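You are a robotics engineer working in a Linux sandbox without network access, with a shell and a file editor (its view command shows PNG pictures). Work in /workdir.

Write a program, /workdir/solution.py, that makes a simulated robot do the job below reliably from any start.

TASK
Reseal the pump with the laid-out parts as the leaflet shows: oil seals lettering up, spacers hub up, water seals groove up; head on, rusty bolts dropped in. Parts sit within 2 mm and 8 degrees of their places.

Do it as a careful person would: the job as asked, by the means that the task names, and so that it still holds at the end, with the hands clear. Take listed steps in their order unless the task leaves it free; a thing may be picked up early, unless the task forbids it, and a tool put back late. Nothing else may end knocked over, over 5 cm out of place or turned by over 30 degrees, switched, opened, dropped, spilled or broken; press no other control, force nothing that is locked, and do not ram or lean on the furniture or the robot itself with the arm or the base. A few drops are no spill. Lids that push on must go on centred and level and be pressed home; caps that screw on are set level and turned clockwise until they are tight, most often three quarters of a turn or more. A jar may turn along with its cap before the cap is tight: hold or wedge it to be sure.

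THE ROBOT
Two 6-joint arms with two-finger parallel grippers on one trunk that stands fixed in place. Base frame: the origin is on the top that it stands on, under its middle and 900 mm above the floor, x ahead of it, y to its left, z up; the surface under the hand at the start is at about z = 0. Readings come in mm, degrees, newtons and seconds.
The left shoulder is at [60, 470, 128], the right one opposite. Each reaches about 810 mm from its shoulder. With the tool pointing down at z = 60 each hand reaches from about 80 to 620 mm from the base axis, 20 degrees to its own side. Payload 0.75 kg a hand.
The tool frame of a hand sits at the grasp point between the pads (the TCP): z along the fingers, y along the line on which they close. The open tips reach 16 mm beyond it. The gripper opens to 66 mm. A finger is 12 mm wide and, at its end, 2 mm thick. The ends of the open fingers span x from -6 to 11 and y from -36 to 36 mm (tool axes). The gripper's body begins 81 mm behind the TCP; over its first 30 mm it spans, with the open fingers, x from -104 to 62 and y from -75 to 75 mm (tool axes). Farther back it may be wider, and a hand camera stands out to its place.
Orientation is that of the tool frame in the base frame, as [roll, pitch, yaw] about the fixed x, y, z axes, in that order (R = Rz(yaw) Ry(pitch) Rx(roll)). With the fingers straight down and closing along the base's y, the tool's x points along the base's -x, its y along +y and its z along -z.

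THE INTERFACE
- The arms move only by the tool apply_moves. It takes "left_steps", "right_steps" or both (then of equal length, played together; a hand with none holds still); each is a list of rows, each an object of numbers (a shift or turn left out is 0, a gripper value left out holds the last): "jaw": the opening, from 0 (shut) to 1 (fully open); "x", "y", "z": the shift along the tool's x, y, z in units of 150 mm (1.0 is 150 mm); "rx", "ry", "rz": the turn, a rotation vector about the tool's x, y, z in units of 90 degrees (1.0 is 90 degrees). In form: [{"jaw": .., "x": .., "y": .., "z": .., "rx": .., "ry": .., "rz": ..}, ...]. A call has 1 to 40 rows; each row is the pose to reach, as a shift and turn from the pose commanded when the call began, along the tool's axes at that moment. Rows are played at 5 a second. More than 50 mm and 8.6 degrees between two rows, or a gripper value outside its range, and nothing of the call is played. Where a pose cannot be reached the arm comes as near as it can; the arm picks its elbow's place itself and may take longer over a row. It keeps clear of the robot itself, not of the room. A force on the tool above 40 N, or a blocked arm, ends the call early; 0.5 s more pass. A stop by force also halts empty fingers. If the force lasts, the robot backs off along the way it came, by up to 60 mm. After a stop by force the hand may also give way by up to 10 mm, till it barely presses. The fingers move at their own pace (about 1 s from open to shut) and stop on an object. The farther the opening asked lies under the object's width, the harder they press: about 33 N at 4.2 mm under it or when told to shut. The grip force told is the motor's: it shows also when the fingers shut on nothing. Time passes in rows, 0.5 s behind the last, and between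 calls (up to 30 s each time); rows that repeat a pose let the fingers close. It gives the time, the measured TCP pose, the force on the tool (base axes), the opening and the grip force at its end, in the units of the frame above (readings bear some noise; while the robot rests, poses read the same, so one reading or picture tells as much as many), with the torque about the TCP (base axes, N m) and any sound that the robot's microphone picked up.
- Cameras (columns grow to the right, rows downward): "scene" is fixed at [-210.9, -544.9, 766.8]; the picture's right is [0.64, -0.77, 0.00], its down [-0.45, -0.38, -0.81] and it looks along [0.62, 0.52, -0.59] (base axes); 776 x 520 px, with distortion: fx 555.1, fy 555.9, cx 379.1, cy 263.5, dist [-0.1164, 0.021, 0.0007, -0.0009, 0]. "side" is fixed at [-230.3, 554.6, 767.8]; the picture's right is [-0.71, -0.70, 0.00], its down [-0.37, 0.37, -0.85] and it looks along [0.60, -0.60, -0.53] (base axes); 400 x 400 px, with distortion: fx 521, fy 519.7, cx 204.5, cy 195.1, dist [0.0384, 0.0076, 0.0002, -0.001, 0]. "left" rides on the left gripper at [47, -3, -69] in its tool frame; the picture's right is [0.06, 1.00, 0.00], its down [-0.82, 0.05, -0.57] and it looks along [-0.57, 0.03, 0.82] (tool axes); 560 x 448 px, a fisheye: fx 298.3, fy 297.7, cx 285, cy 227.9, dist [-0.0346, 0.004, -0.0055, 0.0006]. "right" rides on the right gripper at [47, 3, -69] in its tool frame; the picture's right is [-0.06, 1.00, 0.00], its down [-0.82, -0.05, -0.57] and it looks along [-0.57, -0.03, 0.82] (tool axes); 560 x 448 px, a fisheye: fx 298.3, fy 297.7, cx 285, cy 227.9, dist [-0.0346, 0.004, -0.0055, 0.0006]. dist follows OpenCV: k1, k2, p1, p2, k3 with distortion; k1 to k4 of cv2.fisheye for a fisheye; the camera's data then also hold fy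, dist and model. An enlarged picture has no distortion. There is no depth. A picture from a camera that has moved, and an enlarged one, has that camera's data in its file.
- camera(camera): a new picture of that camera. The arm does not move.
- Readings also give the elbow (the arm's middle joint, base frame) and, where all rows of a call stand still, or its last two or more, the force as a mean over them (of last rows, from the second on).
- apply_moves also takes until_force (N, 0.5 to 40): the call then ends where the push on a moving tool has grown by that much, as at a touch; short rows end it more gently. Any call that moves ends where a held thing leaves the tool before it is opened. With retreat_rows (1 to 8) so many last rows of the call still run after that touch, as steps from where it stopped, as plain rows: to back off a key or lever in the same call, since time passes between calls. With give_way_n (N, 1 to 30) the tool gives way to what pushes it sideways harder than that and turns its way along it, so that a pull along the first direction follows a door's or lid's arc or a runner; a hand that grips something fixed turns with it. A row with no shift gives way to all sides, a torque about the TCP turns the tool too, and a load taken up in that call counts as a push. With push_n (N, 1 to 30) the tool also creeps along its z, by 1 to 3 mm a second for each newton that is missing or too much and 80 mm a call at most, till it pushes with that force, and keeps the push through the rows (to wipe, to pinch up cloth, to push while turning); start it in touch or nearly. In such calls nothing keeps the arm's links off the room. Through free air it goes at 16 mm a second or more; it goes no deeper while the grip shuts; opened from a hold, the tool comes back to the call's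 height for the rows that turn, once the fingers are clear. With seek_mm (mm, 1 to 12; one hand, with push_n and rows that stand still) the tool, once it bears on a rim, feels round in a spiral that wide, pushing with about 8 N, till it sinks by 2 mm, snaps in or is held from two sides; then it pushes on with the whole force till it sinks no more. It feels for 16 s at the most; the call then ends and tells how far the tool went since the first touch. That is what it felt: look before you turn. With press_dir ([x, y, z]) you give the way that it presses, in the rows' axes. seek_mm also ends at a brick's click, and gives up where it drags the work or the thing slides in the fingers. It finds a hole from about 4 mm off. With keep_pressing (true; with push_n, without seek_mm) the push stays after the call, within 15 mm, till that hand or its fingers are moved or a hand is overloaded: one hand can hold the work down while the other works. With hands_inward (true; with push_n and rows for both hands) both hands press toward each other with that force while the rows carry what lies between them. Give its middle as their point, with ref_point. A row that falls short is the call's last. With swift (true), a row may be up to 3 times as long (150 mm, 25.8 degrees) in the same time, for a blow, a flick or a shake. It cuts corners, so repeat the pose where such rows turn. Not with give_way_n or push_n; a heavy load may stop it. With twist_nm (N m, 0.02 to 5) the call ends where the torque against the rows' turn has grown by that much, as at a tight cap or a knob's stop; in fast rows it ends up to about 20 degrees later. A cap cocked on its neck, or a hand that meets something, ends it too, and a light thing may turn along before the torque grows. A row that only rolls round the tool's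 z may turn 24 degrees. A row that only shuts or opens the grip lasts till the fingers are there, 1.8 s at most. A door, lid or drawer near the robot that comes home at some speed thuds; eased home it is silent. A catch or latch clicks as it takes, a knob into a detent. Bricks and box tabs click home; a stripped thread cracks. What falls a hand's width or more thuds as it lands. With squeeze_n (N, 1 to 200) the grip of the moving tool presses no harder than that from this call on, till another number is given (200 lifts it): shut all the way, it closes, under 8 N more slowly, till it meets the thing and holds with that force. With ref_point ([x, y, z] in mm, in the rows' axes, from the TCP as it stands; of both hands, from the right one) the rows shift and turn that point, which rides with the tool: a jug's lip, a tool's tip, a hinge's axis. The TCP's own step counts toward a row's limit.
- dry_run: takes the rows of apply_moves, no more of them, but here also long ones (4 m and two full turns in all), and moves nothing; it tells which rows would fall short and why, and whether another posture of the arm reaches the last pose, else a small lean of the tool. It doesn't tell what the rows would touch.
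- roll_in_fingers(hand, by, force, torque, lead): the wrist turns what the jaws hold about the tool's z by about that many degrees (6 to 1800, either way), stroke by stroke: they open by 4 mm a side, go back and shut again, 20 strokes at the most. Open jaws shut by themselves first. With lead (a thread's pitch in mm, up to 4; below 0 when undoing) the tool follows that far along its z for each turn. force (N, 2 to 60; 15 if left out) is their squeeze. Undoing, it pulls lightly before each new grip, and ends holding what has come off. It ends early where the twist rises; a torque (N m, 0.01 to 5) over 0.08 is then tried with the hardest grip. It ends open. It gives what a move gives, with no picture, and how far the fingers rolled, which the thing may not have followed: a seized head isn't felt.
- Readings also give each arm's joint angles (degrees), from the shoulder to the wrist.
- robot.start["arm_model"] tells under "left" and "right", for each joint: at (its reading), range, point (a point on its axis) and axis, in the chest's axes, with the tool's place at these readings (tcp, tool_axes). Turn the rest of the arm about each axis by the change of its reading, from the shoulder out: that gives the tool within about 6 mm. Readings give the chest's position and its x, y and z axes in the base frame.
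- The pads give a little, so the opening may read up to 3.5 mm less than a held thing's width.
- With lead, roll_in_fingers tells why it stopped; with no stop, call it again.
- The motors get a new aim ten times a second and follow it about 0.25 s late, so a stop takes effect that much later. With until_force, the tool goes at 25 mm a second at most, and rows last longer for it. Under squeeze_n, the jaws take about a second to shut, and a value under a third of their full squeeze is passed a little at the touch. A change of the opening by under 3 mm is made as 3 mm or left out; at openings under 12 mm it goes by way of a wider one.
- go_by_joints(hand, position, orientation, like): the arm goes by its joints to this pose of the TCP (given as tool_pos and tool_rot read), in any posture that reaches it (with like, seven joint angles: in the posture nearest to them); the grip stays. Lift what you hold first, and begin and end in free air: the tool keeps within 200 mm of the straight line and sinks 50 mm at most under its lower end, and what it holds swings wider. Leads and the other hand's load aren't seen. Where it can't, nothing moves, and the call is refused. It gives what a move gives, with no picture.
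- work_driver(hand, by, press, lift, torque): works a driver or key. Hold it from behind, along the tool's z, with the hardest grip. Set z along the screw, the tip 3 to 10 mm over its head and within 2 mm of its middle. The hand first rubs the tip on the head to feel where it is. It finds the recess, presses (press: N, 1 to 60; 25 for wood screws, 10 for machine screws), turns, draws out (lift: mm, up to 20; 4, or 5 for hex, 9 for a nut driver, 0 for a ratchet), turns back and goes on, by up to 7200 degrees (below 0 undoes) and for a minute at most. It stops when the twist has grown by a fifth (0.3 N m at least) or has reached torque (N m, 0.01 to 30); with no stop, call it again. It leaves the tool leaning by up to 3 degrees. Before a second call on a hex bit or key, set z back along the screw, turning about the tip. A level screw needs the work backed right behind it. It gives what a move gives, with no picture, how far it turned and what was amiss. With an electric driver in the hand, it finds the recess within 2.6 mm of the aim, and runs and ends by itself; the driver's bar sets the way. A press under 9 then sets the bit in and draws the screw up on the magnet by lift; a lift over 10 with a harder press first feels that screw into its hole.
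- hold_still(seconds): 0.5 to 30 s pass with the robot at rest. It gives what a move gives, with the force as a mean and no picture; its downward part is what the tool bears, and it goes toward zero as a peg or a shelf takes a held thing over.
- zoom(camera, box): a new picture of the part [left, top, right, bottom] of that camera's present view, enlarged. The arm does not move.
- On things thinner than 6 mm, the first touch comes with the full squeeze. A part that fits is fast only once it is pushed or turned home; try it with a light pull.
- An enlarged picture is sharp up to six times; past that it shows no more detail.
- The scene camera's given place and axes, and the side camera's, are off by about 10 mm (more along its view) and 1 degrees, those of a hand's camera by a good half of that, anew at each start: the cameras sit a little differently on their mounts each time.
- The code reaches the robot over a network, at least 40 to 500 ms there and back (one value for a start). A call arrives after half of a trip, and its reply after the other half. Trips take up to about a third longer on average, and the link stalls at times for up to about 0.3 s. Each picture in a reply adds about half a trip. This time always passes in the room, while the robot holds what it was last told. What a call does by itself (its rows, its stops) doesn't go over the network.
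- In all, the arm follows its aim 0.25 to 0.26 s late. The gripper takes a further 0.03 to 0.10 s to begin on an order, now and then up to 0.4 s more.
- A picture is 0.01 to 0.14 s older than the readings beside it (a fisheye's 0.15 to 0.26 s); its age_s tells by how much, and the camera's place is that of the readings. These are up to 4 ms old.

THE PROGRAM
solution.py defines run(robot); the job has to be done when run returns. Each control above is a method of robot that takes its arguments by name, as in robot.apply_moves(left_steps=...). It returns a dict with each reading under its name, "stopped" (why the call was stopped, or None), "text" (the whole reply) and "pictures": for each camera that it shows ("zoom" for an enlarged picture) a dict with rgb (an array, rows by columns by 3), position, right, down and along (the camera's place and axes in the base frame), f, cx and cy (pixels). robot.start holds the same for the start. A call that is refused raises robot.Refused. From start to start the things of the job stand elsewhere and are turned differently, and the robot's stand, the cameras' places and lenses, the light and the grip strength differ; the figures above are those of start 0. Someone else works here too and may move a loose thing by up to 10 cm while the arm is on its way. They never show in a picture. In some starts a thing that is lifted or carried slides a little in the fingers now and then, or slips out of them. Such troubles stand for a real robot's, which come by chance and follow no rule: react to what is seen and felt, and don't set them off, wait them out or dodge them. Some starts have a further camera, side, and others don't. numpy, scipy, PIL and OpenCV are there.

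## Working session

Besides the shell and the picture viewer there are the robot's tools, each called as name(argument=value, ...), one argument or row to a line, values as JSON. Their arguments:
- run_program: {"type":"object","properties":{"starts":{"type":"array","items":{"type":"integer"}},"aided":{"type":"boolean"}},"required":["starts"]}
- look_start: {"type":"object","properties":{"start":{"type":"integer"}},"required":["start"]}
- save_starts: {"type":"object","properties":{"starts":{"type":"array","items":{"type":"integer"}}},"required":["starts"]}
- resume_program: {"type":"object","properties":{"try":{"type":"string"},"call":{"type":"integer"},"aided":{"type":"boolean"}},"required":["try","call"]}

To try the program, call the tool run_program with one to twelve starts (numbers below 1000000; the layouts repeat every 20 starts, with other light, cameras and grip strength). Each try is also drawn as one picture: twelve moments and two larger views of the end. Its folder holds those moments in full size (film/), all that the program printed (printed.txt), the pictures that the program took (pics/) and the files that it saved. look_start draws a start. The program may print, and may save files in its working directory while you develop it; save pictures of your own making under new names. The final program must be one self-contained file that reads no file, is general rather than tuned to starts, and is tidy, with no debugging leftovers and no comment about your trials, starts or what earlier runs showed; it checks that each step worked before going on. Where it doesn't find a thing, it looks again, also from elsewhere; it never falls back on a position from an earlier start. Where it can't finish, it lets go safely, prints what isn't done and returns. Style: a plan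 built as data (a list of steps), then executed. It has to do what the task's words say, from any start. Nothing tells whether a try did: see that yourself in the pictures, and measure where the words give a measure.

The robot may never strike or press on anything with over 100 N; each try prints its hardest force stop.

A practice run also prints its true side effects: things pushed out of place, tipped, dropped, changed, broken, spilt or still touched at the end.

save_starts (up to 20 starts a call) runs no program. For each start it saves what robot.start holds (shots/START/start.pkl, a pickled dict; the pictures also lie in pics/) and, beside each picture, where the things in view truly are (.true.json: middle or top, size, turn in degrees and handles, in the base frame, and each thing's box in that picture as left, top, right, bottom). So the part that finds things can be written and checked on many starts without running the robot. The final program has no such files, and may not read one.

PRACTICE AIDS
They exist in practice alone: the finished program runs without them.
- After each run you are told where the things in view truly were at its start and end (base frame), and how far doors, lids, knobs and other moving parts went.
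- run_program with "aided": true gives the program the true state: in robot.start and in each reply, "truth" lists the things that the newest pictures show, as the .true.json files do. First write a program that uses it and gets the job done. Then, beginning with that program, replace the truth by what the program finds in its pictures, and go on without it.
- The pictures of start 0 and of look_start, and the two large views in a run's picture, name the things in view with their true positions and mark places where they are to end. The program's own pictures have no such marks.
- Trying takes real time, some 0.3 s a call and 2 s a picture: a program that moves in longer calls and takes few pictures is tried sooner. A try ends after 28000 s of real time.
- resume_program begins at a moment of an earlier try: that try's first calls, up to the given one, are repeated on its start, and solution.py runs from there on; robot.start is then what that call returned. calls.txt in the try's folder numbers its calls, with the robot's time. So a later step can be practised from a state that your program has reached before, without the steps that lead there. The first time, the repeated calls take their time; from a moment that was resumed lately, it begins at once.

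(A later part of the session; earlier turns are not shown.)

```bash
cd /workdir; cat dev/src/i_rings.py dev/src/f_bench.py; cat dev/exp11.py dev/sub.py dev/fake.py
```

```text
# ---------------------------------------------------------------- fitting the rings

SEATS = {"oil seal": 0.0, "spacer": 4.6}  # above the pump's top
SPACER_HEIGHT = 8.1
# The way of a ring onto a plunger's top: mm toward its low side, mm up, degrees of tilt.
HOOK = [(2.2, 3.5, 30), (2.2, -1.2, 30), (-1.8, -1.2, 30), (-1.8, -2, 15), (-1.3, -2.8, 0)]


class RingFitter(Handler):
    """Puts rings on the plungers."""

    def seat(self, part, index):
        z = self.spacer_tops[index] if part.kind == "water seal" else self.pump.p[2] + SEATS[shape_of(part.kind)]
        return np.r_[self.plungers[index, :2], z]

    def along_pump(self, lean=0.0):
        """The attitude in which the fingers close across the row of plungers."""
        return attitude(heading(-self.pump.rot[:, 1]), lean)

    def ring_over(self, part, index, beyond, up, tilt):
        """The tool's pose that holds a ring beyond and above a plunger's top, its far side tilted down."""
        ahead = -self.pump.rot[:, 1]
        rot = self.along_pump(math.degrees(math.asin(part.hold.rot[0, 2])))
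        rot = turn(np.cross(UP, ahead) * tilt) @ swing(rot @ part.hold.rot[:, 2], UP) @ rot
        return pose_at(self.plungers[index] + beyond * ahead + up * UP, part.hold.p, rot)

    def take_aim(self, part, index, tilt, heights):
        """Measure the held ring and its plunger, whose top is at one of these heights, in one picture."""
        arm = self.left
        for _ in range(3):
            if part.hold is None:
                self.fetch(part)
            self.go(arm, self.ring_over(part, index, 16, 16, tilt), load=load_points(part))
            self.check_held(part, arm)
            picture = arm.zoom([self.plungers[index], arm.true_pose()(part.hold.p)], 15)
            share = self.measure_hold(part, arm, picture)
            if share > WELL_SEEN and suits_fitting(part):
                top = np.r_[self.plungers[index, :2], self.pump.p[2]]
                fit = see_plunger(picture, top, self.seat(part, index)[2], heights)
                note("plunger", index, self.pump.inv()(fit.pose.p), fit.share)
                if fit.share > 0.3:
                    self.plungers[index] = fit.pose.p
                return
            self.put_down(part, arm)
        raise Lost("the %s does not stay in the fingers" % part.kind)

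    def hook_on(self, part, index):
        """Hook the bore of a tilted ring over its plunger and level it; gives whether it then slides down."""
        arm, top, at = self.left, self.plungers[index], partial(self.ring_over, part, index)
        beyond, _, tilt = HOOK[0]
        arm.move(at(beyond, 13, tilt), at(beyond, 9, tilt), pace=6)
        arm.align(part.hold.p, at(*HOOK[1])(part.hold.p), 0.8, 4)
        stop = self.pump.p[2] + PLUNGER_STOP - top[2]
        arm.move(*[at(*step) for step in HOOK], at(0, stop - 8, 0), pace=1.5, rest=2)
        felt = arm.true_pose()(part.hold.p) - top
        share = self.measure_hold(part, arm, arm.zoom(top, 19), top)
        ring = arm.true_pose() @ part.hold
        note("hooked", felt, ring.p - top, angle_between(ring.rot[:, 2], UP), arm.reading["left_ft_force"])
        return (share >= HELD and max(felt[2], ring.p[2] - top[2]) < stop - 4.2 and radial(ring.p - top) < 3
                and angle_between(ring.rot[:, 2], UP) < 15)

    def look_at_seat(self, part, index):
        """Find a ring on its plunger; gives its offset from its seat and its tilt."""
        arm, top, seat = self.left, self.plungers[index], self.seat(part, index)
        middle = (seat + top) / 2
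        for yaw in (0, 40, -30):
            arm.move(pose_at(middle, TIP + 38 * unit(TIP - arm.mount.p), rot_z(yaw) @ self.along_pump(-5)), jaw=40, pace=12)
            fit = see_threaded_ring(arm.zoom(middle, 22), shape_of(part.kind), top, seat[2])
            offset, tilt = fit.pose.p - seat, angle_between(fit.pose.rot[:, 2], UP)
            note("RESULT", part.kind, index, offset, "tilt", tilt, int(heading(fit.pose.rot[:, 2])), fit.share)
            if fit.share > 0.45:
                part.pose = fit.pose
                return offset, tilt
        raise Lost("the %s is not on its plunger" % part.kind)

    def take_off(self, part):
        """Take a ring that sits askew, the fingers closing along the line about which it is tilted."""
        arm, axis, yaw = self.left, part.pose.rot[:, 2], heading(-self.pump.rot[:, 1])
        width, opening, level, _, _ = grip_of(part)
        if angle_between(axis, UP) > 8:
            yaw = min(heading(axis), heading(-axis), key=lambda way: abs(wrap(way - yaw - 40)))
        rot = swing(UP, unit(axis + UP) if angle_between(axis, UP) > 15 else axis) @ attitude(yaw)
        goal = pose_at(part.pose.p + level * axis, TIP, rot)
        arm.move(goal.shifted(28 * UP), goal.shifted(10 * UP), jaw=min(opening, width + 7), pace=10)
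        arm.align(TIP, goal(TIP), 0.6)
        arm.lower(TIP, goal(TIP)[2], urges=1)
        return self.take(part, arm) >= HELD

    def thread_ring(self, part, index):
        """Bring an oil seal or a spacer down its plunger; the fingers open only at the seat."""
        arm, on_plunger = self.left, False
        if part.kind == "oil seal":
            self.push_in_plunger(index, self.pump.p[2] + PLUNGER_STOP)
        for attempt in range(8):
            if not on_plunger:
                self.take_aim(part, index, 11, np.arange(13.5, 22.6 if attempt else 15.1, 0.75))
                if self.hook_on(part, index):
                    arm.rise(self.seat(part, index)[2] - 2 - arm.true_pose()(part.hold.p)[2], 3, rest=2)
                    note("seat", arm.true_pose()(part.hold.p) - self.seat(part, index), arm.reading["left_ft_force"])
                elif self.is_gripped(part, arm):
                    arm.rise(22)
                    if self.is_gripped(part, arm):
                        continue
                self.release(part, arm, max(self.plungers[index, 2] + 6 - arm.true_pose()(TIP)[2], 5))
            offset, tilt = self.look_at_seat(part, index)
            if offset[2] < 3 and radial(offset) < 2 and tilt < 8:
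                self.spacer_tops[index] = part.pose.p[2] + SPACER_HEIGHT
                return
            on_plunger = not self.take_off(part)
        raise Failed("the %s does not go onto its plunger" % part.kind)

    def push_in_plunger(self, index, stop):
        """A plunger that stands far out gives way under a hard ring and wedges a soft one."""
        arm, top = self.left, self.plungers[index]
        self.go(arm, pose_at(np.r_[top[:2], self.pump.p[2] + 28], TIP, self.along_pump()), 0)
        for push in (7, 10, 14):
            arm.lower(TIP, stop - push, 2, rest=3)
            note("pushed in", index, arm.true_pose()(TIP) - np.r_[top[:2], stop], arm.reading["left_ft_force"])
            if arm.true_pose()(TIP)[2] < stop + 1.2:
                break
        top[2] = stop
        arm.rise(14)

    def lay_on(self, part, index):
        """Set a level ring down on its seat; the hand gives way outward as it bears down."""
        arm, seat = self.left, self.seat(part, index)
        goal = self.ring_over(part, index, 0, seat[2] - self.plungers[index, 2], 0)
        arm.follow([(arm.above(goal, 16), 6, True), (arm.above(goal, 7), 3, False)])
        drift = 0.5 * unit((seat - arm.kin.shoulder) * [1, 1, 0])
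        for landing in range(4):
            if landing:
                arm.lower(part.hold.p, seat[2] + 6)
            arm.align(part.hold.p, seat - drift, 0.45, 8)
            arm.lower(part.hold.p, seat[2] - 1.2, 1.5, rest=2)
            miss = (arm.true_pose()(part.hold.p) - seat) * [1, 1, 0]
            note("laid", arm.true_pose()(part.hold.p) - seat, arm.jaw)
            if norm(miss) < 0.85:
                break
            drift += 0.4 * miss
        self.release(part, arm, 12)

    def rub_in(self, part, index):
        """Press lightly on a ring that rests on its plunger's edge, and draw it about till it sinks."""
        arm, seat = self.left, self.seat(part, index)
        offset = (part.pose.p - seat) * [1, 1, 0]

        def tips_at(shift, z):
            return pose_at(seat + shift + z * UP, TIP, self.along_pump())

        arm.move(tips_at(offset, 20), tips_at(offset, 12), jaw=15, pace=8)
        arm.align(TIP, seat + offset + 6 * UP, 0.6, 4)
        arm.lower(TIP, seat[2] + 3.2, 1.5)
        note("rub", arm.true_pose()(TIP) - seat, arm.jaw)
        ways = np.r_[[-unit(offset)], spokes(8) @ rot_z(heading(-offset)).T, [0 * UP]]
        arm.move(*[tips_at(2.3 * way, 3.2) for way in ways], pace=1.2)
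        note("rubbed", arm.true_pose()(TIP) - seat)
        arm.rise(12)

    def lay_ring(self, part, index):
        """Put a water seal on its spacer, round the end of the plunger."""
        self.push_in_plunger(index, self.spacer_tops[index] + PLUNGER_STOP - SEATS["spacer"] - SPACER_HEIGHT)
        on_plunger = False
        for attempt in range(6):
            if not on_plunger:
                self.take_aim(part, index, 0, [self.plungers[index, 2] - self.pump.p[2]])
                self.lay_on(part, index)
            for rubs in range(3):
                offset, tilt = self.look_at_seat(part, index)
                slack = 1 + 0.15 * attempt
                if offset[2] < slack and radial(offset) < slack and tilt < 3 * slack:
                    return
                if rubs == 2 or radial(offset) > 1.2:
                    break
                self.rub_in(part, index)
            on_plunger = not self.take_off(part)
        raise Failed("the %s does not go onto its plunger" % part.kind)
# ---------------------------------------------------------------- what stands on the bench

TRUNK_ROOM = 50.0  # round the robot's own trunk
PUMP_HEIGHT = 81.0
PUMP_BOXES = [(-66, 66, -97, 97, 14), (-45, 45, -68, 68, 82), (-8, 8, -38, 38, 103), (-50, 50, 68, 135, 100)]
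HEAD_BOXES = [(-30, 30, -67, 67, 25), (-10, 10, -67, 67, 48), (-11, 11, -42, 42, 58)]


class Part:
    """A loose part: where it lies, or how a hand holds it."""

    def __init__(self, kind, pose):
        self.kind, self.pose, self.fitted = kind, pose, False
        self.hold = self.first_hold = None

    @property
    def middle(self):
        return middle_of(self.kind, self.pose)


def disc(radius):
    return cv2.getStructuringElement(cv2.MORPH_ELLIPSE, (2 * radius + 1, 2 * radius + 1))


def finger_points(jaw):
    """Points on the fingers, in the tool's frame."""
    return np.array([TIP + (x * (6 + 0.15 * back), side * (jaw / 2 + out * min(2 + 0.5 * back, 38)), -back)
                     for back in (0, 4, 9, 16, 25, 36, 50, 65, 80) for x in (-1, -0.5, 0, 0.5, 1)
                     for side in (-1, 1) for out in (0, 1)])


BODY = np.array([(x, y, z) for x in np.linspace(-62, 62, 7) for y in np.linspace(-75, 75, 8) for z in (-81, -125)]
                + [(x, y, z) for x in (-104, -83) for y in (-30, -10, 10, 30) for z in (-81, -125)]
                + [(x, y, z) for x in (30, 50, 70) for y in (-22, 0, 22) for z in (-64, -90)]
                + [(45 * x, 45 * y, z) for x, y, _ in spokes(8) for z in (-160, -200)], float)


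class Bench:
    """A map of heights: the pump, the parts and all else that the survey showed."""

    def __init__(self, chart, pump, parts):
        self.low, self.pump, self.parts = chart.low, pump, parts
        self.clutter = np.zeros(chart.dark.shape, np.float32)
        known = cv2.dilate(np.uint8(self.heights() > 0), disc(3))
        brass = cv2.dilate(known, disc(25)) & cv2.dilate(np.uint8(chart.yellow > 0.08), disc(3))
        taken = cv2.morphologyEx(np.uint8(chart.taken()) & ~(known | brass), cv2.MORPH_OPEN, disc(1))
        broad = taken & cv2.dilate(cv2.morphologyEx(taken, cv2.MORPH_OPEN, disc(16)), disc(8))
        rim = np.ones_like(taken)
        rim[1:-35, 1:-1] = chart.views[1:-35, 1:-1] == 0
        self.clutter += np.maximum(7 * taken, 19 * broad)
        self.clutter[(rim & taken) > 0] = 100

    def draw_boxes(self, heights, pose, boxes, foot):
        for x0, x1, y0, y1, top in sorted(boxes, key=lambda box: box[4]):
            corners = pose([(x0, y0, 0), (x1, y0, 0), (x1, y1, 0), (x0, y1, 0)])[:, :2] - self.low
            cv2.fillConvexPoly(heights, np.int32(np.round(corners[:, ::-1])), float(foot + top))

    def heights(self, but=None):
        heights = self.clutter.copy()
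        self.draw_boxes(heights, self.pump, PUMP_BOXES, 0)
        for part in self.parts:
            if part is but or part.hold is not None:
                continue
            if part.kind == "head":
                self.draw_boxes(heights, part.pose, HEAD_BOXES, part.pose.p[2])
                continue
            ends = part.pose(np.outer((0, -34) if part.kind == "bolt" else (0, 0), UP))
            width, top = {"bolt": (9, 5), "spacer": (26, 8)}.get(shape_of(part.kind), (21, 5))
            layer = np.zeros_like(heights)
            cv2.line(layer, *np.int32(np.round(ends[:, 1::-1] - self.low[::-1])).tolist(), float(ends[0, 2] + top), width)
            heights = np.maximum(heights, layer)
        return heights

    def under(self, image, points):
        """A map's values under these points."""
        index = np.clip(np.round(points[..., :2] - self.low).astype(int), 0, np.array(image.shape) - 1)
        return image[index[..., 0], index[..., 1]]

    def room(self, but=None):
        """How far each spot lies from the nearest thing and from the map's edge."""
        return ndimage.distance_transform_edt(np.pad(self.heights(but)[1:-1, 1:-1] == 0, 1))


class Clearance:
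    """Judges poses of a hand against the heights on the bench."""

    def __init__(self, bench, jaw, but=None):
        self.under, self.heights = bench.under, bench.heights(but)
        self.near = cv2.dilate(self.heights, disc(3))
        self.wide = cv2.dilate(self.heights, disc(10))
        self.fingers = finger_points(jaw)

    def clear(self, points, gap):
        return bool((points[:, 2] > self.under(self.wide, points) + gap).all() and radial(points).min() > TRUNK_ROOM)

    def cost(self, pose):
        """Grows as the fingers come near small things; infinite if the hand would strike something."""
        fingers, body = pose(self.fingers), pose(BODY)
        near = self.under(self.near, fingers)
        if not self.clear(body, 5) or ((near > 12) & (near > fingers[:, 2])).any():
            return math.inf
        height = np.maximum(fingers[:, 2], 0.1)
        return 3.0 * (self.under(self.heights, fingers) > height).sum() + 0.7 * (near > height).sum()

    def passes(self, poses, load):
        """Whether the hand, and these points of its load, can swing through these poses."""
        return self.clear(np.concatenate([pose(np.r_[self.fingers, BODY, load]) for pose in poses]), 12)

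    def shows(self, camera, point):
        """Whether nothing stands between a camera and the neighbourhood of a point."""
        sight = point + np.linspace(0.1, 0.9, 25)[:, None] * (camera - point)
        return bool((self.under(self.wide, sight) < np.maximum(sight[:, 2], 15)).all())
import sys; sys.path.insert(0,'/workdir/dev')
from devlib import *
import resource, traceback
S=load()
from sol import *
note=lambda *a: S.note(*a)
CAP=58*60
RESUME=None
def run(robot):
    t0=time.time(); r=begin(S,robot); done=[]; steps=PLAN; r.deadline=t0+CAP
    if RESUME:
        w=restore(S,r,*RESUME[:2]); steps=PLAN[RESUME[2]:]
        for k in ('spacer_tops','bosses','bolt_views'): w.__dict__.setdefault(k,{})
    else: w=S.Mechanic(r)
    open('src.py','w').write(source())
    try:
        for n,step in enumerate(steps):
            if time.time()-t0>CAP: note('TIME CAP'); break
            note('=== STEP',step.name,'t %.0f real %.0f cpu %.0f'%(w.left.reading['time'],time.time()-t0,time.process_time()))
            try: w.perform(step); done.append('.')
            except Exception as e:
                note('FAILED',repr(e)); done.append('X')
                if not isinstance(e,S.Failed): note(traceback.format_exc())
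                if w.pump is None or step.kind in ('head',None) or done.count('X')>1: break
                w.active.load=0; w.active.grip(40); w.active.rise(25)
                for p in w.parts: p.hold=None
            if n==0: savecal(w.arms,'cal.pkl')
            if PLAN.index(step) in (8,9,14): checkpoint(w,r,{8:'w',9:'h',14:'b'}[PLAN.index(step)])
        w.stand_clear()
    except TimeUp: note('TIME CAP'); done.append('T')
    except Exception: note(traceback.format_exc())
    print(''.join(done),'calls',r.n,'real %.0f cpu %.0f rss %d'%(time.time()-t0,time.process_time(),resource.getrusage(0).ru_maxrss/1024))
def sub(f,a,b):
    f='/workdir/dev/src/'+f.replace('.py','')+'.py'; s=open(f).read(); assert s.count(a)==1,(s.count(a),a); open(f,'w').write(s.replace(a,b))
def redef(f,name,text):
    """replace a def (function or method) by new text"""
    import re
    f='/workdir/dev/src/'+f.replace('.py','')+'.py'; L=open(f).read().split('\n')
    i=[k for k,l in enumerate(L) if re.match(r'\s*def %s\('%name,l)]; assert len(i)==1,(name,i); i=i[0]
    ind=len(L[i])-len(L[i].lstrip()); j=i+1
    while j<len(L) and (not L[j].strip() or len(L[j])-len(L[j].lstrip())>ind): j+=1
    while not L[j-1].strip(): j-=1
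    open(f,'w').write('\n'.join(L[:i]+(text.strip('\n').split('\n') if text.strip() else [])+L[j+(not text.strip()):]))
import sys; sys.path.insert(0,'/workdir/dev')
from devlib import *
from scipy.spatial.transform import Rotation
class Echo:
    """ideal arms with an optional floor for the left fingertips"""
    Refused=KeyError
    def __init__(s,S,w): s.S,s.w,s.n,s.floor=S,w,0,None; s.cmd={a.hand:a.command for a in w.arms}; s.r=dict(w.left.reading)
    def out(s,h):
        S=s.S; a=s.w.left if h=='left' else s.w.right; q=a.kin.inverse(s.cmd[h],a.q); q=q-a.droop(q)[0]; p=a.kin.forward(q)
        if s.floor is not None: p=p.shifted(max(0,s.floor-a.true_pose(q)(S.TIP)[2])*S.UP)
        s.n+=1; s.r=dict(s.r,stopped=None,text='')
        s.r[h+'_tool_pos']=p.p; s.r[h+'_tool_rot']=Rotation.from_matrix(p.rot).as_euler('xyz',degrees=True); s.r[h+'_joint angles']=np.insert(q,2,0).tolist(); return s.r
    def apply_moves(s,**k):
        h='left' if 'left_steps' in k else 'right'; w=k[h+'_steps'][-1]; S=s.S
        s.cmd[h]=s.cmd[h]@S.Pose(150*np.array([w[a] for a in 'xyz']),S.turn(90*np.array([w['r'+a] for a in 'xyz'])))
        if 'jaw' in w: s.r[h+'_gripper_width']=max(w['jaw']*66,getattr(s,'held',0))
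        return s.out(h)
    def go_by_joints(s,hand,position,orientation,like):
        s.cmd[hand]=s.S.Pose(position,Rotation.from_euler('xyz',orientation,degrees=True).as_matrix()); return s.out(hand)
def resume(S,run,tag):
    w=pickle.load(open(f'/workdir/runs/{run}/ck_{tag}.pkl','rb')); r=Echo(S,w)
    for a in w.arms: a.robot=r
    w.left.other,w.right.other=w.right,w.left
    S.note=lambda *a: print('[%d]'%r.n,*map(fmt,a)); return w,r
```

```bash
cd /workdir; cat dev/src/c_parts.py; sed -n 1,200p dev/src/b_edges.py
```

```text
# ---------------------------------------------------------------- the parts' shapes

PLUNGER_RADIUS = 5.95
PLUNGER_STOP = 14.0  # how far a plunger that is pushed in stands out of the pump
PLUNGERS = vec((0, -30, 14.5), (0, 0, 21.5), (0, 30, 18))
HOLES = vec((22, -54, 0), (22, 54, 0), (-22, -54, 0), (-22, 54, 0), (-22, 0, 0))
HOLE_RADIUS = 3.0
BOSS_HEIGHT, BOSS_RADIUS, BOSS_BORE = 24.0, 6.1, 3.4
PLATE_HEIGHT = 5.0
HEAD_HEIGHT = 58.0
BOLT_LENGTH = 37.0  # from the middle of its head
STANDING_HEIGHT = 10.0  # of a bolt's head above its boss when its tip is on the pump's top

# Rings as stacked tubes: the outer wall and the bore, each from (radius, z) up to (radius, z).
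TUBES = {
    "oil seal": vec([[(10.0, 0.1), (10.0, 4.55)], [(6.0, 0.0), (5.92, 4.35)]]),
    "water seal": vec([[(9.8, 0.0), (10.5, 5.3)], [(6.3, 0.0), (5.96, 4.8)]]),
    "spacer": vec([[(12.9, 0.1), (12.95, 2.9)], [(6.5, 0.0), (6.65, 2.7)]],
                  [[(9.25, 2.95), (9.2, 8.1)], [(7.85, 2.95), (7.92, 8.1)]]),
}
GROOVE = vec((9.58, 5.3), (7.42, 5.2))


def radial(points):
    return np.hypot(points[..., 0], points[..., 1])


def hidden_by(tubes, points, eye):
    """Which points are hidden from an eye above by upright tubes round the origin."""
    hidden = np.zeros(len(points), bool)
    for foot, top in tubes.transpose(0, 2, 1, 3):
        for (outer, z), (inner, _) in np.linspace(foot, top, 9):
            r = radial(at_level(points, eye, z))
            hidden |= (z > points[:, 2] + 0.6) & (r < outer - 0.05) & (r > inner + 0.05)
    return hidden


def ring_outline(shape, pose, picture, feet=True, plunger=None, count=48):
    """A ring's rims; group 0 is its contour, 1 its bore's contour, 2 the creases, 3 the groove.

    A dark ring's foot is lost in its own shadow where it lies on something. A plunger, given by its
    top, hides what lies behind it.
    """
    eye, tubes = pose.inv()(picture.camera.p), TUBES[shape]
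    dark = 0 if shape == "spacer" else 1
    facing = spokes(count) @ eye
    parts = []
    for level, tube in enumerate(tubes):
        for hole, wall in enumerate(tube):
            flare = (wall[1, 0] - wall[0, 0]) / (wall[1, 1] - wall[0, 1])
            wall_seen = (facing > wall[0, 0] + flare * eye[2]) != hole
            for top, (radius, z) in enumerate(wall):
                rim = circle(z * UP, radius, count, hole)
                contour = (wall_seen != top) & (level == 0)
                rim.visible = (wall_seen | (top == 1)) & ~hidden_by(tubes, rim.points, eye)
                if dark:
                    rim.visible &= contour & (feet or top == 1)
                rim.contrast, rim.group = contour * dark, np.where(contour, hole, 2)
                parts.append(rim)
    if shape == "water seal":
        parts += [circle(z * UP, radius, count, hole, contrast=1, group=3) for hole, (radius, z) in enumerate(GROOVE)]
    whole = Outline.join(parts, pose)
    if plunger is not None:
        for z in plunger[2] - np.arange(0, 22, 1.5):
            behind = radial(at_level(whole.points, picture.camera.p, z) - plunger) < PLUNGER_RADIUS + 0.7
            whole.visible = whole.visible & ~(behind & (z > whole.points[:, 2] - 1.5))
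    return whole


def tube_flanks(radius, foot, top, eye, count, **options):
    """The two straight sides of an upright cylinder round the origin."""
    toward = unit(eye * [1, 1, 0])
    near = min(radius / max(radial(eye), 1e-6), 1.0)
    sides = [near * toward + k * math.sqrt(1 - near ** 2) * np.cross(UP, toward) for k in (1, -1)]
    return [segment(radius * s + foot * UP, radius * s + top * UP, s, count, visible=near < 0.8, **options)
            for s in sides]


def tube_end(radius, z, way, eye, count, **options):
    """The part of a cylinder's end, facing up (way 1) or down, that lies on its contour."""
    rim = circle(z * UP, radius, count, **options)
    rim.visible = (spokes(count) @ eye > radius) != (way * (eye[2] - z) > 0)
    return rim


def bolt_outline(pose, picture):
    """A bolt's contour; group 0 is its shank, 1 its head, 2 its tip, 3 the last of its shank."""
    eye = pose.inv()(picture.camera.p)
    shank = (tube_flanks(3.0, -14, -4, eye, 6, contrast=1) + tube_flanks(2.8, -25, -14, eye, 7, contrast=1)
             + tube_flanks(2.8, 1 - BOLT_LENGTH, -25, eye, 8, contrast=1, group=3)
             + [tube_end(2.55, 0.2 - BOLT_LENGTH, -1, eye, 36, contrast=1, group=2)])
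    head = tube_flanks(5.0, -2.8, 2.5, eye, 6, contrast=1, group=1)
    ends = [tube_end(4.7, 2.95, 1, eye, 32, contrast=1, group=1), tube_end(4.95, -3, -1, eye, 32, contrast=1, group=1)]
    for part in shank:
        part.visible = part.visible & (radial(at_level(part.points, eye, -3)) > (5.5 if eye[2] > -3 else 0))
    ends[1].visible &= np.abs(ends[1].points @ np.cross(UP, unit(eye * [1, 1, 0]))) > 3.4
    return Outline.join(shank + head + ends, pose)


def boss_outline(pose, picture):
    return Outline.join([circle(0 * UP, BOSS_BORE, 36, contrast=1), circle(0 * UP, BOSS_RADIUS, 36, group=1)], pose)


def filled_boss_outline(height, pose, picture):
    """The near side of a boss, and a bolt in it whose head is at this height above it."""
    eye = pose.inv()(picture.camera.p)
    rim, neck = circle(0 * UP, BOSS_RADIUS, 48), tube_end(4.95, height, -1, eye, 32, contrast=1)
    rim.visible = spokes(48) @ eye > 0.2 * radial(eye)
    parts = ([rim, neck, tube_end(4.7, height + 5.95, 1, eye, 32, contrast=1)] + tube_flanks(6.5, -9, -1, eye, 6)
             + tube_flanks(5.0, height + 0.2, height + 5.5, eye, 6, contrast=1))
    if height:
        neck.visible &= np.abs(neck.points @ np.cross(UP, unit(eye * [1, 1, 0]))) > 3.4
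        parts += tube_flanks(3.0, 1, height - 5, eye, 6, contrast=1) + [tube_end(BOSS_BORE, 0, -1, eye, 24, contrast=1)]
    return Outline.join(parts, pose)


def plunger_outline(pose, picture, length=10.0):
    """The face, the chamfer's foot and the flanks of a plunger."""
    eye = pose.inv()(picture.camera.p)
    parts = [circle(0 * UP, 5.16, 36), circle(-0.8 * UP, PLUNGER_RADIUS, 36, group=1)]
    if length > 2:
        parts += tube_flanks(PLUNGER_RADIUS, -length, -1, eye, 10, group=2)
    return Outline.join(parts, pose)


def pump_outline(pose, picture, plungers=PLUNGERS):
    """The pump's bolt holes (groups 0 to 4) and the faces of its plungers."""
    return Outline.join([circle(hole, HOLE_RADIUS, 24, contrast=1, group=k) for k, hole in enumerate(HOLES)]
                        + [circle(top, 5.16, 24, group=5) for top in plungers], pose)


def gap_to_head(points, boss_height=BOSS_HEIGHT):
    """How far points in the head's frame lie outside its towers, its pipe and its bosses."""
    x, y, z = np.moveaxis(points, -1, 0)
    tower = np.hypot(x, np.minimum(np.abs(y), np.abs(np.abs(y) - 30)))
    boss = np.min([radial(points - hole) for hole in HOLES], 0)
    gaps = [np.maximum(tower - radius, z - top) for radius, top in ((16, 19), (13, 46), (11, HEAD_HEIGHT))]
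    gaps += [np.maximum(np.hypot(x, z - 38) - 11, np.abs(y) - 67), np.maximum(boss - 6.5, z - boss_height - 0.5)]
    return np.min(gaps, 0)


def behind_head(points, eye):
    """Which points of the head its upper parts hide from an eye above."""
    return np.any([(gap_to_head(at_level(points, eye, z)) < 0) & (z > points[:, 2] + 0.5) for z in range(6, 60, 3)], 0)


def head_outline(pose, picture):
    """The holes of the head's bosses (groups 0 to 4), the bosses' rims (5) and its plate's contour (6)."""
    eye = pose.inv()(picture.camera.p)
    parts = [circle(hole + BOSS_HEIGHT * UP, BOSS_BORE, 24, contrast=1, group=k) for k, hole in enumerate(HOLES)]
    parts += [circle(hole + BOSS_HEIGHT * UP, BOSS_RADIUS, 24, group=5) for hole in HOLES]
    for out, reach, half in ((EX, 29, 60), (-EX, 29, 60), (EY, 66, 23), (-EY, 66, 23)):
        middle = reach * out + (0 if eye @ out > reach else PLATE_HEIGHT) * UP
        along = half * np.cross(UP, out)
        parts.append(segment(middle - along, middle + along, out, int(half / 1.5), group=6))
    whole = Outline.join(parts)
    whole.visible = ~behind_head(whole.points, eye)
    return Outline.join([whole], pose)
# ---------------------------------------------------------------- fitting outlines to pictures

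class Outline:
    """Points of a thing's edges, with tangents, outward directions and expected contrast.

    contrast is 1 where the inside is darker, -1 where it is lighter, 0 where either may be.
    """

    def __init__(self, points, tangents, outward, visible=True, contrast=0, group=0):
        count = len(points)
        self.points = np.asarray(points, float)
        self.tangents = np.broadcast_to(tangents, (count, 3))
        self.outward = np.broadcast_to(outward, (count, 3))
        self.visible = np.broadcast_to(visible, count).copy()
        self.contrast = np.broadcast_to(contrast, count)
        self.group = np.broadcast_to(group, count)

    @staticmethod
    def join(parts, pose=None):
        whole = Outline(*(np.concatenate([getattr(p, name) for p in parts]) for name in (
            "points", "tangents", "outward", "visible", "contrast", "group")))
        if pose is not None:
            whole.points = pose(whole.points)
            whole.tangents, whole.outward = whole.tangents @ pose.rot.T, whole.outward @ pose.rot.T
        return whole

    def in_picture(self, picture):
        """Pixels of the points and the outward normals there."""
        uv = picture.project(self.points)
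        along = unit(picture.project(self.points + 0.1 * self.tangents) - uv)
        normal = along[:, ::-1] * [1, -1]
        out = picture.project(self.points + 0.1 * self.outward) - uv
        return uv, normal * np.where(np.sum(normal * out, 1) < 0, -1, 1)[:, None]


def spokes(count):
    angle = np.arange(count) * 2 * math.pi / count
    return np.c_[np.cos(angle), np.sin(angle), np.zeros(count)]


def circle(centre, radius, count, hole=False, **options):
    """A level circle; for a hole, its outside is toward the centre."""
    out = spokes(count)
    return Outline(centre + radius * out, out[:, [1, 0, 2]] * [-1, 1, 0], -out if hole else out, **options)


def segment(a, b, outward, count, **options):
    a, b = np.asarray(a, float), np.asarray(b, float)
    return Outline(a + ((np.arange(count) + 0.5) / count)[:, None] * (b - a), unit(b - a), outward, **options)


def at_level(points, eye, z):
    """Where the lines of sight to these points cross a level."""
    return eye + (points - eye) * ((z - eye[2]) / (points[..., 2] - eye[2]))[..., None]


def edge_channels(picture):
    """Brightness on a scale that evens out shade, and yellowness."""
    if not hasattr(picture, "channels"):
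        rgb = cv2.GaussianBlur(picture.rgb.astype(np.float32), (0, 0), 0.8)
        green, blue = rgb[..., 1], rgb[..., 2]
        picture.channels = np.dstack([rgb.mean(2), (green - blue) / (green + blue + 25)])
    return picture.channels


def edge_profiles(picture, outline, reach, yellow):
    """How well an edge fits at each whole offset along each point's normal."""
    uv, normal = outline.in_picture(picture)
    offsets = np.arange(-reach - 3, reach + 4)
    tangent = normal[:, ::-1] * [1, -1]
    grid = uv[:, None] + offsets[:, None] * normal[:, None]
    values = np.mean([picture.sample(edge_channels(picture), grid + k * tangent[:, None])
                      for k in (-3, -1.5, 0, 1.5, 3)], 0)
    slope = values[:, 3:-1] - values[:, 1:-3] + 0.5 * (values[:, 4:] - values[:, :-4])
    level = ndimage.maximum_filter1d(values[..., 0], 15, axis=1)[:, 2:-2] + 12
    light = slope[..., 0] / level
    contrast = outline.contrast[:, None]
    strength = np.where(contrast == 0, np.abs(light), light * contrast)
    if yellow:
        strength = np.hypot(np.maximum(strength, 0), yellow * slope[..., 1])
    return uv, normal, strength, outline.visible & picture.shows(uv, 5)


def edge_points(picture, outline, reach, yellow, least):
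    """The picture's edges nearest to an outline: pixels, normals and weights."""
    uv, normal, strength, usable = edge_profiles(picture, outline, reach, yellow)
    inner = strength[:, 1:-1]
    peak = (inner >= strength[:, :-2]) & (inner > strength[:, 2:]) & (inner > least)
    offsets = np.arange(-reach, reach + 1)
    merit = peak * np.sqrt(np.abs(inner)) * np.exp(-0.5 * (offsets / (0.7 * reach)) ** 2)
    rows, best = np.arange(len(uv)), merit.argmax(1)
    a, b, c = (strength[rows, best + k] for k in range(3))
    offset = offsets[best] + np.clip(0.5 * (a - c) / np.minimum(a - 2 * b + c, -1e-9), -0.5, 0.5)
    weight = usable * peak[rows, best] * np.minimum(1, np.abs(b) / (3 * least))
    return uv + offset[:, None] * normal, normal, weight, usable


class Fit:
    """The pose near a rough one that lays an outline on the pictures' edges, and the share found there.

    spread tells how far three shifts and three turns, along the given axes, may be off.
    """

    def __init__(self, pictures, outline, rough, spread, axes=np.eye(3), reaches=(14, 8, 5, 3), yellow=0.0,
                 least=0.05):
        def placed(values):
            return Pose(rough.p + axes @ values[:3], turn(axes @ values[3:]) @ rough.rot)

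        def misses(values):
            move = placed(values) @ placed(origin).inv()
            uv = np.concatenate([p.project(move(o.points)) for p, o in zip(pictures, outlines)])
            return np.sum((uv - target) * normal, 1)

        x, spread = np.zeros(6), np.array(spread, float)
        for reach in reaches:
            origin = x
            outlines = [outline(placed(x), p) for p in pictures]
            found = [edge_points(p, o, reach, yellow, least) for p, o in zip(pictures, outlines)]
            target, normal, weight, usable = (np.concatenate(v) for v in zip(*found))
            base = misses(x)
            slopes = np.array([(misses(x + 0.01 * d) - base) * 100 for d in np.eye(6)]).T
            for scale in np.geomspace(reach / 2, max(0.6, reach / 6), 6):
                miss = base + slopes @ (x - origin)
                w = weight / (1 + (miss / scale) ** 2) ** 2 / 4
                information = slopes.T @ (w[:, None] * slopes) + np.diag(spread ** -2)
                x = x - np.linalg.solve(information, slopes.T @ (w * miss) + x / spread ** 2)
        self.pose = placed(x)
        self.hit, self.usable = weight * (np.abs(base + slopes @ (x - origin)) < 2), usable
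        self.group = np.concatenate([o.group for o in outlines])
        self.deviation = np.sqrt(np.diag(np.linalg.inv(information)))
        self.share = self.hit.sum() / max(usable.sum(), 10)

    def share_of(self, group):
        mine = self.group == group
        return self.hit[mine].sum() / max(self.usable[mine].sum(), 3)

    def evidence(self, group):
        """Points of a group that were found, less those that should show and don't."""
        mine = self.group == group
        return 2 * self.hit[mine].sum() - self.usable[mine].sum()


def gradients(picture, step):
    """Shade-free brightness and yellowness gradients of the picture shrunk by a whole factor."""
    cache = picture.__dict__.setdefault("gradients", {})
    if step not in cache:
        small = cv2.GaussianBlur(edge_channels(picture), (0, 0), 0.6 * step)[::step, ::step].copy()
        small[..., 0] = np.log(small[..., 0] + 12)
        cache[step] = [cv2.Sobel(small, cv2.CV_32F, 1 - k, k) / 4 for k in (0, 1)]
    return cache[step]


def shift_scores(picture, outline, reach, step, yellow=0.0, cap=0.15):
    """How well an outline fits when shifted over a square of pixels; also the shifts."""
    uv, normal = outline.in_picture(picture)
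    count = math.ceil(reach / step)
    border = 2 * count + 1
    gx, gy = (np.pad(g, ((border, border), (border, border), (0, 0))) for g in gradients(picture, step))
    total = np.zeros((2 * count + 1, 2 * count + 1), np.float32)
    used = np.flatnonzero(outline.visible & picture.shows(uv, -reach))
    for k in used:
        u, v = np.round(uv[k] / step).astype(int) + border
        window = np.s_[v - count:v + count + 1, u - count:u + count + 1]
        (nx, ny), contrast = normal[k], outline.contrast[k]
        across = nx * gx[window] + ny * gy[window]
        along = np.abs(nx * gy[window] - ny * gx[window])
        value = (across[..., 0] * contrast if contrast else np.abs(across[..., 0])) - along[..., 0]
        if yellow:
            value = value + yellow * (np.abs(across[..., 1]) - along[..., 1])
        total += np.clip(value / cap, -0.5, 1)
    return total / max(len(used), 10), np.arange(-count, count + 1) * step


def best_match(picture, outline, roughs, reach, step, **options):
    """Of some rough poses, each shifted level by up to reach mm, the one that suits best; also its score."""
    matches = []
    for rough in roughs:
        scale = picture.focal[0] / norm(rough.p - picture.camera.p)
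        scores, shifts = shift_scores(picture, outline(rough, picture), reach * scale, step, **options)
        row, column = np.unravel_index(scores.argmax(), scores.shape)
        moved = picture.on_level(picture.project(rough.p) + [shifts[column], shifts[row]], rough.p[2])
        matches.append((Pose(moved, rough.rot), float(scores.max())))
    return max(matches, key=lambda match: match[1])
```

```bash
cd /workdir; for d in runs/031_start*; do echo "== $d $(grep -c . $d/out.txt)"; sed -n '/=== STEP head/,/=== STEP bolt in boss 1/p' $d/out.txt | grep -E 'took head|head in hand|pump beside|over pump|peck|drawn|RESULT head|LOST|FAILED' | cut -c1-130 | head -16; done
```

```text
== runs/031_start41 209
[453] RESULT head [ 171.06 -135.15  -81.94] [ -0.21   0.25 131.98]
[461] took head right 25.50 [-0.65  0.68  0.44]
[475] RESULT head [124.63 -97.32 -82.21] [  0.07   0.2  165.96]
[480] took head left 28.90 [ 2.28 -1.11  0.82]
[493] RESULT head [-234.13 -153.65  -83.26] [-0.15  0.09 50.1 ]
[500] took head left 30.20 [-0.88  0.34  2.74]
[503] head in hand [  0.63   1.86 -15.06] [ 0.31 -0.17 -1.24] 0.82 [0.79 1.00 1.00 0.91 1.00 0.85 0.57]
[503] pump beside head [-0.52 -0.07 -0.11] [ 0.   -0.   -0.04] 0.96 [1.00 1.00 0.83 0.96 1.00]
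[521] over pump [ 1.49  0.1  17.04] [-0.34 -0.12  0.4 ] [-15.60 13.10 19.40]
[528] peck 0 [-0.51 -0.29 45.39]
[530] drawn [ 3.89  0.22 20.69]
[531] over pump [ 3.66 -2.11 16.69] [ 0.74  0.66 -0.3 ] [-14.40 11.40 18.20]
[534] peck -1.40 [-1.52 -1.11 42.52]
[536] drawn [ 2.19 -0.   19.1 ]
[537] over pump [ 2.22 -3.11 17.  ] [-0.14  0.59  0.28] [-10.30 7.80 21.10]
[544] peck 1.40 [-1.29  2.43 42.21]
== runs/031_start46 241
[345] RESULT head [ 158.41 -196.35  -82.17] [-0.08  0.01  9.57]
[352] took head left 27.80 [ 1.99 -2.09  0.88]
[365] RESULT head [-228.97 -159.78  -82.25] [  -0.02   -0.16 -120.81]
[374] took head left 26.60 [-1.64 -0.44 -1.49]
[377] head in hand [ 0.19 -0.06 -2.35] [0.46 0.3  0.02] 0.89 [1.00 1.00 1.00 1.00 1.00 0.86 0.71]
[377] pump beside head [-1.27 -0.34 -0.73] [0.   0.   0.01] 0.84 [1.00 0.62 1.00 0.59 1.00]
[386] over pump [-0.25  0.11  0.43] [0.53 0.12 0.15] [-3.50 2.10 4.10]
[391] RESULT head [-0.95 -0.28 -0.59] [-0.01 -0.05  0.31]
== runs/031_start48 269
[378] RESULT head [ 117.08 -198.28  -82.71] [ 0.04 -0.1  92.2 ]
[387] took head left 25.50 [-0.4   0.94 -0.8 ]
[399] RESULT head [-241.42 -222.29  -79.22] [  0.02   0.09 179.97]
[405] took head left 27.30 [-1.31  0.14 -1.87]
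[409] head in hand [ 0.17  0.43 -1.95] [ 0.36 -0.19 -0.29] 0.80 [1.00 0.60 1.00 1.00 1.00 0.78 0.63]
[409] pump beside head [-1.04  0.02 -0.69] [-0.01  0.    0.05] 0.95 [1.00 1.00 1.00 0.75 1.00]
[416] over pump [1.29 0.69 8.71] [ 0.06 -0.77 -0.25] [-11.90 6.40 17.10]
[422] peck 0 [-1.39  0.29 20.97]
[424] drawn [0.9  0.5  7.67]
[425] over pump [1.07 1.94 5.99] [0.37 1.58 0.29] [-13.20 7.50 13.80]
[430] peck -1.40 [-1.85 -1.13 16.78]
[432] drawn [ 0.93 -1.16  9.29]
[433] over pump [ 0.62 -1.38  9.23] [-0.11 -0.18 -0.49] [-12.70 4.80 16.90]
[440] peck 1.40 [-1.05  3.   17.73]
[442] drawn [0.63 2.82 9.07]
[443] over pump [2.16 2.24 8.9 ] [-0.    0.03  0.33] [-16.00 8.20 15.90]
== runs/031_start49 237
[366] RESULT head [ 171.87 -151.8   -82.12] [ -0.02  -0.22 -80.56]
[371] took head left 27.30 [-1.44  1.7   0.93]
[380] RESULT head [-236.62 -186.81  -83.07] [ -0.05  -0.03 -16.68]
[385] took head left 26.00 [-0.6   0.23 -3.45]
[388] head in hand [ 0.43 -0.62 -0.79] [-0.08 -0.18  0.34] 0.77 [0.88 1.00 0.71 0.88 0.83 0.85 0.48]
[388] pump beside head [-0.26 -0.65  0.15] [-0.    0.   -0.02] 0.93 [1.00 1.00 0.75 0.92 1.00]
[398] over pump [-0.38  0.52 -0.39] [ 0.42  0.55 -0.41] [-5.10 4.60 0.50]
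[403] RESULT head [-0.59 -0.67 -0.5 ] [-0.01  0.08 -0.37]
== runs/031_start50 240
[419] RESULT head [ 136.41 -242.81  -82.35] [-0.05  0.04 87.42]
[425] took head right 25.50 [-0.56  0.47 -1.81]
[441] RESULT head [-253.43 -136.7   -83.53] [ 0.03 -0.06 20.36]
[451] took head left 26.90 [-1.2  -0.72 -2.99]
[454] head in hand [-0.87 -0.88 -3.96] [-0.   -0.09  0.04] 0.81 [1.00 1.00 0.96 0.95 0.83 0.83 0.53]
[454] pump beside head [-0.17 -0.62 -0.1 ] [-0.    0.    0.03] 0.83 [1.00 1.00 0.15 1.00 1.00]
[462] over pump [ 1.27 -0.98  5.22] [-0.48 -0.35  0.06] [-12.40 12.10 3.60]
[467] peck 0 [-1.15 -0.06 18.12]
[469] drawn [ 1.13 -0.12  8.2 ]
[470] over pump [ 0.74 -0.86  8.  ] [ 0.3   0.08 -0.16] [-11.50 10.60 9.20]
[476] peck -1.40 [-1.79 -1.25 17.84]
[478] drawn [ 1.93 -0.57 16.49]
[479] over pump [ 0.64 -2.97 14.  ] [-1.7   0.08  0.62] [-8.90 8.10 18.00]
[486] peck 1.40 [-1.3   0.62 14.17]
[488] drawn [ 1.93  0.94 14.05]
[489] over pump [ 1.97 -0.75 13.84] [ 0.56 -1.11 -0.33] [-11.80 10.70 17.40]
== runs/031_start51 260
[382] RESULT head [ 171.96 -205.16  -82.  ] [  0.13   0.06 168.83]
[391] took head right 27.20 [ 0.94  1.38 -0.59]
[404] RESULT head [122.23 -98.76 -82.58] [  0.02   0.19 141.72]
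[409] took head left 26.80 [-0.34  1.01 -0.83]
[418] RESULT head [-224.4  -204.01  -83.95] [ -0.09   0.21 178.33]
[423] took head left 25.60 [ 0.47  0.39 -2.58]
[427] head in hand [-0.05  1.16 -0.65] [0.09 0.04 0.33] 0.73 [1.00 0.71 0.65 0.72 1.00 0.84 0.37]
[427] pump beside head [-0.59  0.29  0.12] [ 0.01 -0.    0.02] 0.97 [1.00 0.96 0.92 1.00 1.00]
[441] over pump [-1.03 -1.81  4.88] [ 0.52 -0.42  0.14] [-6.90 5.20 5.80]
[448] RESULT head [-1.69  0.81  5.56] [-0.12  0.07 -0.84]
[453] took head left 27.20 [-1.47  0.45  0.13]
[456] head in hand [ 0.61  0.2  -2.62] [ 4.5  -0.49  0.75] 0.80 [0.54 1.00 1.00 0.98 0.76 0.78 0.73]
[456] pump beside head [ 0.02 -0.   -0.  ] [ 0.   -0.    0.02] 0.78 [1.00 1.00 0.00 0.88 1.00]
[471] over pump [-0.41  0.27  0.61] [ 0.15  0.66 -0.04] [-7.90 5.30 0.50]
[476] RESULT head [-0.2  -0.65 -0.52] [-0.15  0.12  0.82]
== runs/031_start52 243
[384] RESULT head [ 128.26 -160.65  -81.79] [   0.05    0.03 -165.12]
[389] took head left 25.20 [1.22 0.53 1.41]
[399] RESULT head [-244.51 -247.52  -84.85] [-0.04 -0.05 28.35]
[405] took head left 26.00 [-2.05  0.73 -2.29]
[408] head in hand [ 0.62 -1.22 -0.24] [ 0.24  0.32 -0.12] 0.76 [1.00 1.00 0.86 0.90 0.83 0.84 0.37]
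[408] pump beside head [-0.03  0.07 -0.32] [0. 0. 0.] 0.71 [1.00 1.00 0.26 0.27 1.00]
[420] over pump [ 0.39  0.21 -0.29] [ 0.18  0.04 -0.36] [-11.80 5.30 1.60]
[425] RESULT head [-0.06  0.29 -0.58] [ 0.02 -0.07 -0.42]
== runs/031_start54 183
[366] RESULT head [ 153.2  -123.82  -82.06] [ -0.06   0.   -84.18]
[373] took head left 25.40 [-0.84  0.78  1.17]
[387] LOST the head is not where it stood
[431] RESULT head [ 158.85 -129.63  -82.34] [  0.02   0.07 -84.52]
[438] took head left 25.40 [1.16 0.4  0.39]
[453] LOST the head is not where it stood
[497] RESULT head [ 164.68 -135.44  -82.33] [ -0.01   0.01 -84.76]
[504] took head left 25.40 [-1.04  0.15 -1.01]
[518] LOST the head is not where it stood
[563] RESULT head [ 173.17 -143.22  -82.09] [  0.05   0.07 -84.31]
[570] took head left 25.40 [-2.07  0.46 -0.33]
[585] LOST the head is not where it stood
[585] FAILED Lost('the head is not where it stood')
== runs/031_start55 249
[377] RESULT head [ 144.45 -197.91  -81.87] [-0.09  0.11 86.69]
[382] took head left 25.50 [ 0.75  0.27 -0.02]
[391] RESULT head [-207.22 -128.89  -83.39] [ -0.05   0.15 158.37]
[397] took head left 26.20 [-0.84  0.23 -0.96]
[401] head in hand [ 0.12  0.51 -1.73] [-0.5  -0.07  0.19] 0.80 [1.00 1.00 1.00 1.00 0.71 0.75 0.61]
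[401] pump beside head [-0.76  0.69 -0.46] [ 0.    0.   -0.04] 0.69 [1.00 1.00 0.39 0.08 1.00]
[408] over pump [-0.17  0.14  7.49] [-0.27 -0.25 -0.14] [-10.30 8.60 8.10]
[414] peck 0 [-0.94 -0.14 20.46]
[416] drawn [ 1.59 -0.53  3.92]
[417] over pump [ 0.8  -1.05  0.33] [0.76 0.82 0.07] [-9.50 8.10 1.60]
[422] RESULT head [ 0.13 -0.39 -0.53] [-0.15  0.04 -0.03]
== runs/031_start57 229
[303] RESULT head [ 172.99 -182.48  -81.74] [   0.19   -0.   -154.69]
[310] took head left 25.50 [ 1.53  0.44 -0.79]
[320] RESULT head [-243.47 -156.19  -81.11] [-0.08 -0.13 35.62]
[328] took head left 27.40 [-0.34  1.05 -1.1 ]
[331] head in hand [ 1.07  0.19 -2.42] [ 0.27  0.16 -0.28] 0.78 [1.00 1.00 0.60 0.94 1.00 0.77 0.54]
[331] pump beside head [ 0.21 -0.17  0.12] [-0.    0.    0.03] 0.57 [0.83 1.00 0.27 0.17 0.58]
[338] over pump [ 1.22 -0.7   6.88] [-0.61 -0.21  0.16] [-13.10 8.50 10.70]
[342] peck 0 [-1.37 -0.05 17.05]
[344] drawn [ 1.85 -0.81  4.26]
[345] over pump [ 1.1  -1.02  0.27] [0.54 0.94 0.06] [-12.90 8.30 2.10]
[350] RESULT head [ 1.45 -1.4  -0.53] [ 0.02 -0.11 -0.03]
== runs/031_start58 257
[351] RESULT head [ 179.22 -114.23  -81.51] [-0.11 -0.01 89.23]
[359] took head left 25.50 [0.65 0.62 0.23]
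[369] RESULT head [-217.44 -158.26  -83.94] [ -0.1    0.09 168.18]
[379] took head left 26.80 [ 1.26  0.84 -0.79]
[383] head in hand [-0.65  0.3  -5.39] [-0.22 -0.33  0.03] 0.76 [1.00 0.62 1.00 0.92 0.75 0.79 0.55]
[383] pump beside head [-1.01 -0.2  -0.01] [ 0. -0. -0.] 0.94 [1.00 1.00 1.00 0.71 1.00]
[390] over pump [-0.05  0.6   3.36] [ 0.19 -0.06 -0.04] [-10.80 8.50 2.60]
[395] RESULT head [-1.27  0.85  0.3 ] [-0.12 -0.06  0.06]
== runs/031_start59 247
[379] RESULT head [ 163.27 -118.42  -82.29] [ 0.01 -0.06 85.65]
[385] took head left 25.40 [ 1.12  0.76 -0.  ]
[394] RESULT head [-220.09 -159.26  -83.69] [ -0.09  -0.16 169.69]
[400] took head left 26.40 [-0.72  0.14 -1.12]
[404] head in hand [-0.09  1.03 -1.66] [0.06 0.09 0.05] 0.77 [1.00 0.53 1.00 1.00 0.62 0.80 0.62]
[404] pump beside head [-0.75 -0.09 -0.62] [0.   0.   0.03] 0.80 [1.00 1.00 1.00 0.00 1.00]
[415] over pump [ 1.55 -1.28  7.95] [-0.5  -0.66 -0.03] [-4.90 4.30 11.40]
[422] peck 0 [-1.01 -0.17 20.86]
[424] drawn [1.6  0.04 4.98]
[425] over pump [ 1.22 -1.    0.74] [ 0.59  1.02 -0.14] [-13.20 10.80 0.90]
[430] RESULT head [ 0.38 -0.47 -0.44] [ 0.03 -0.08 -0.11]
```

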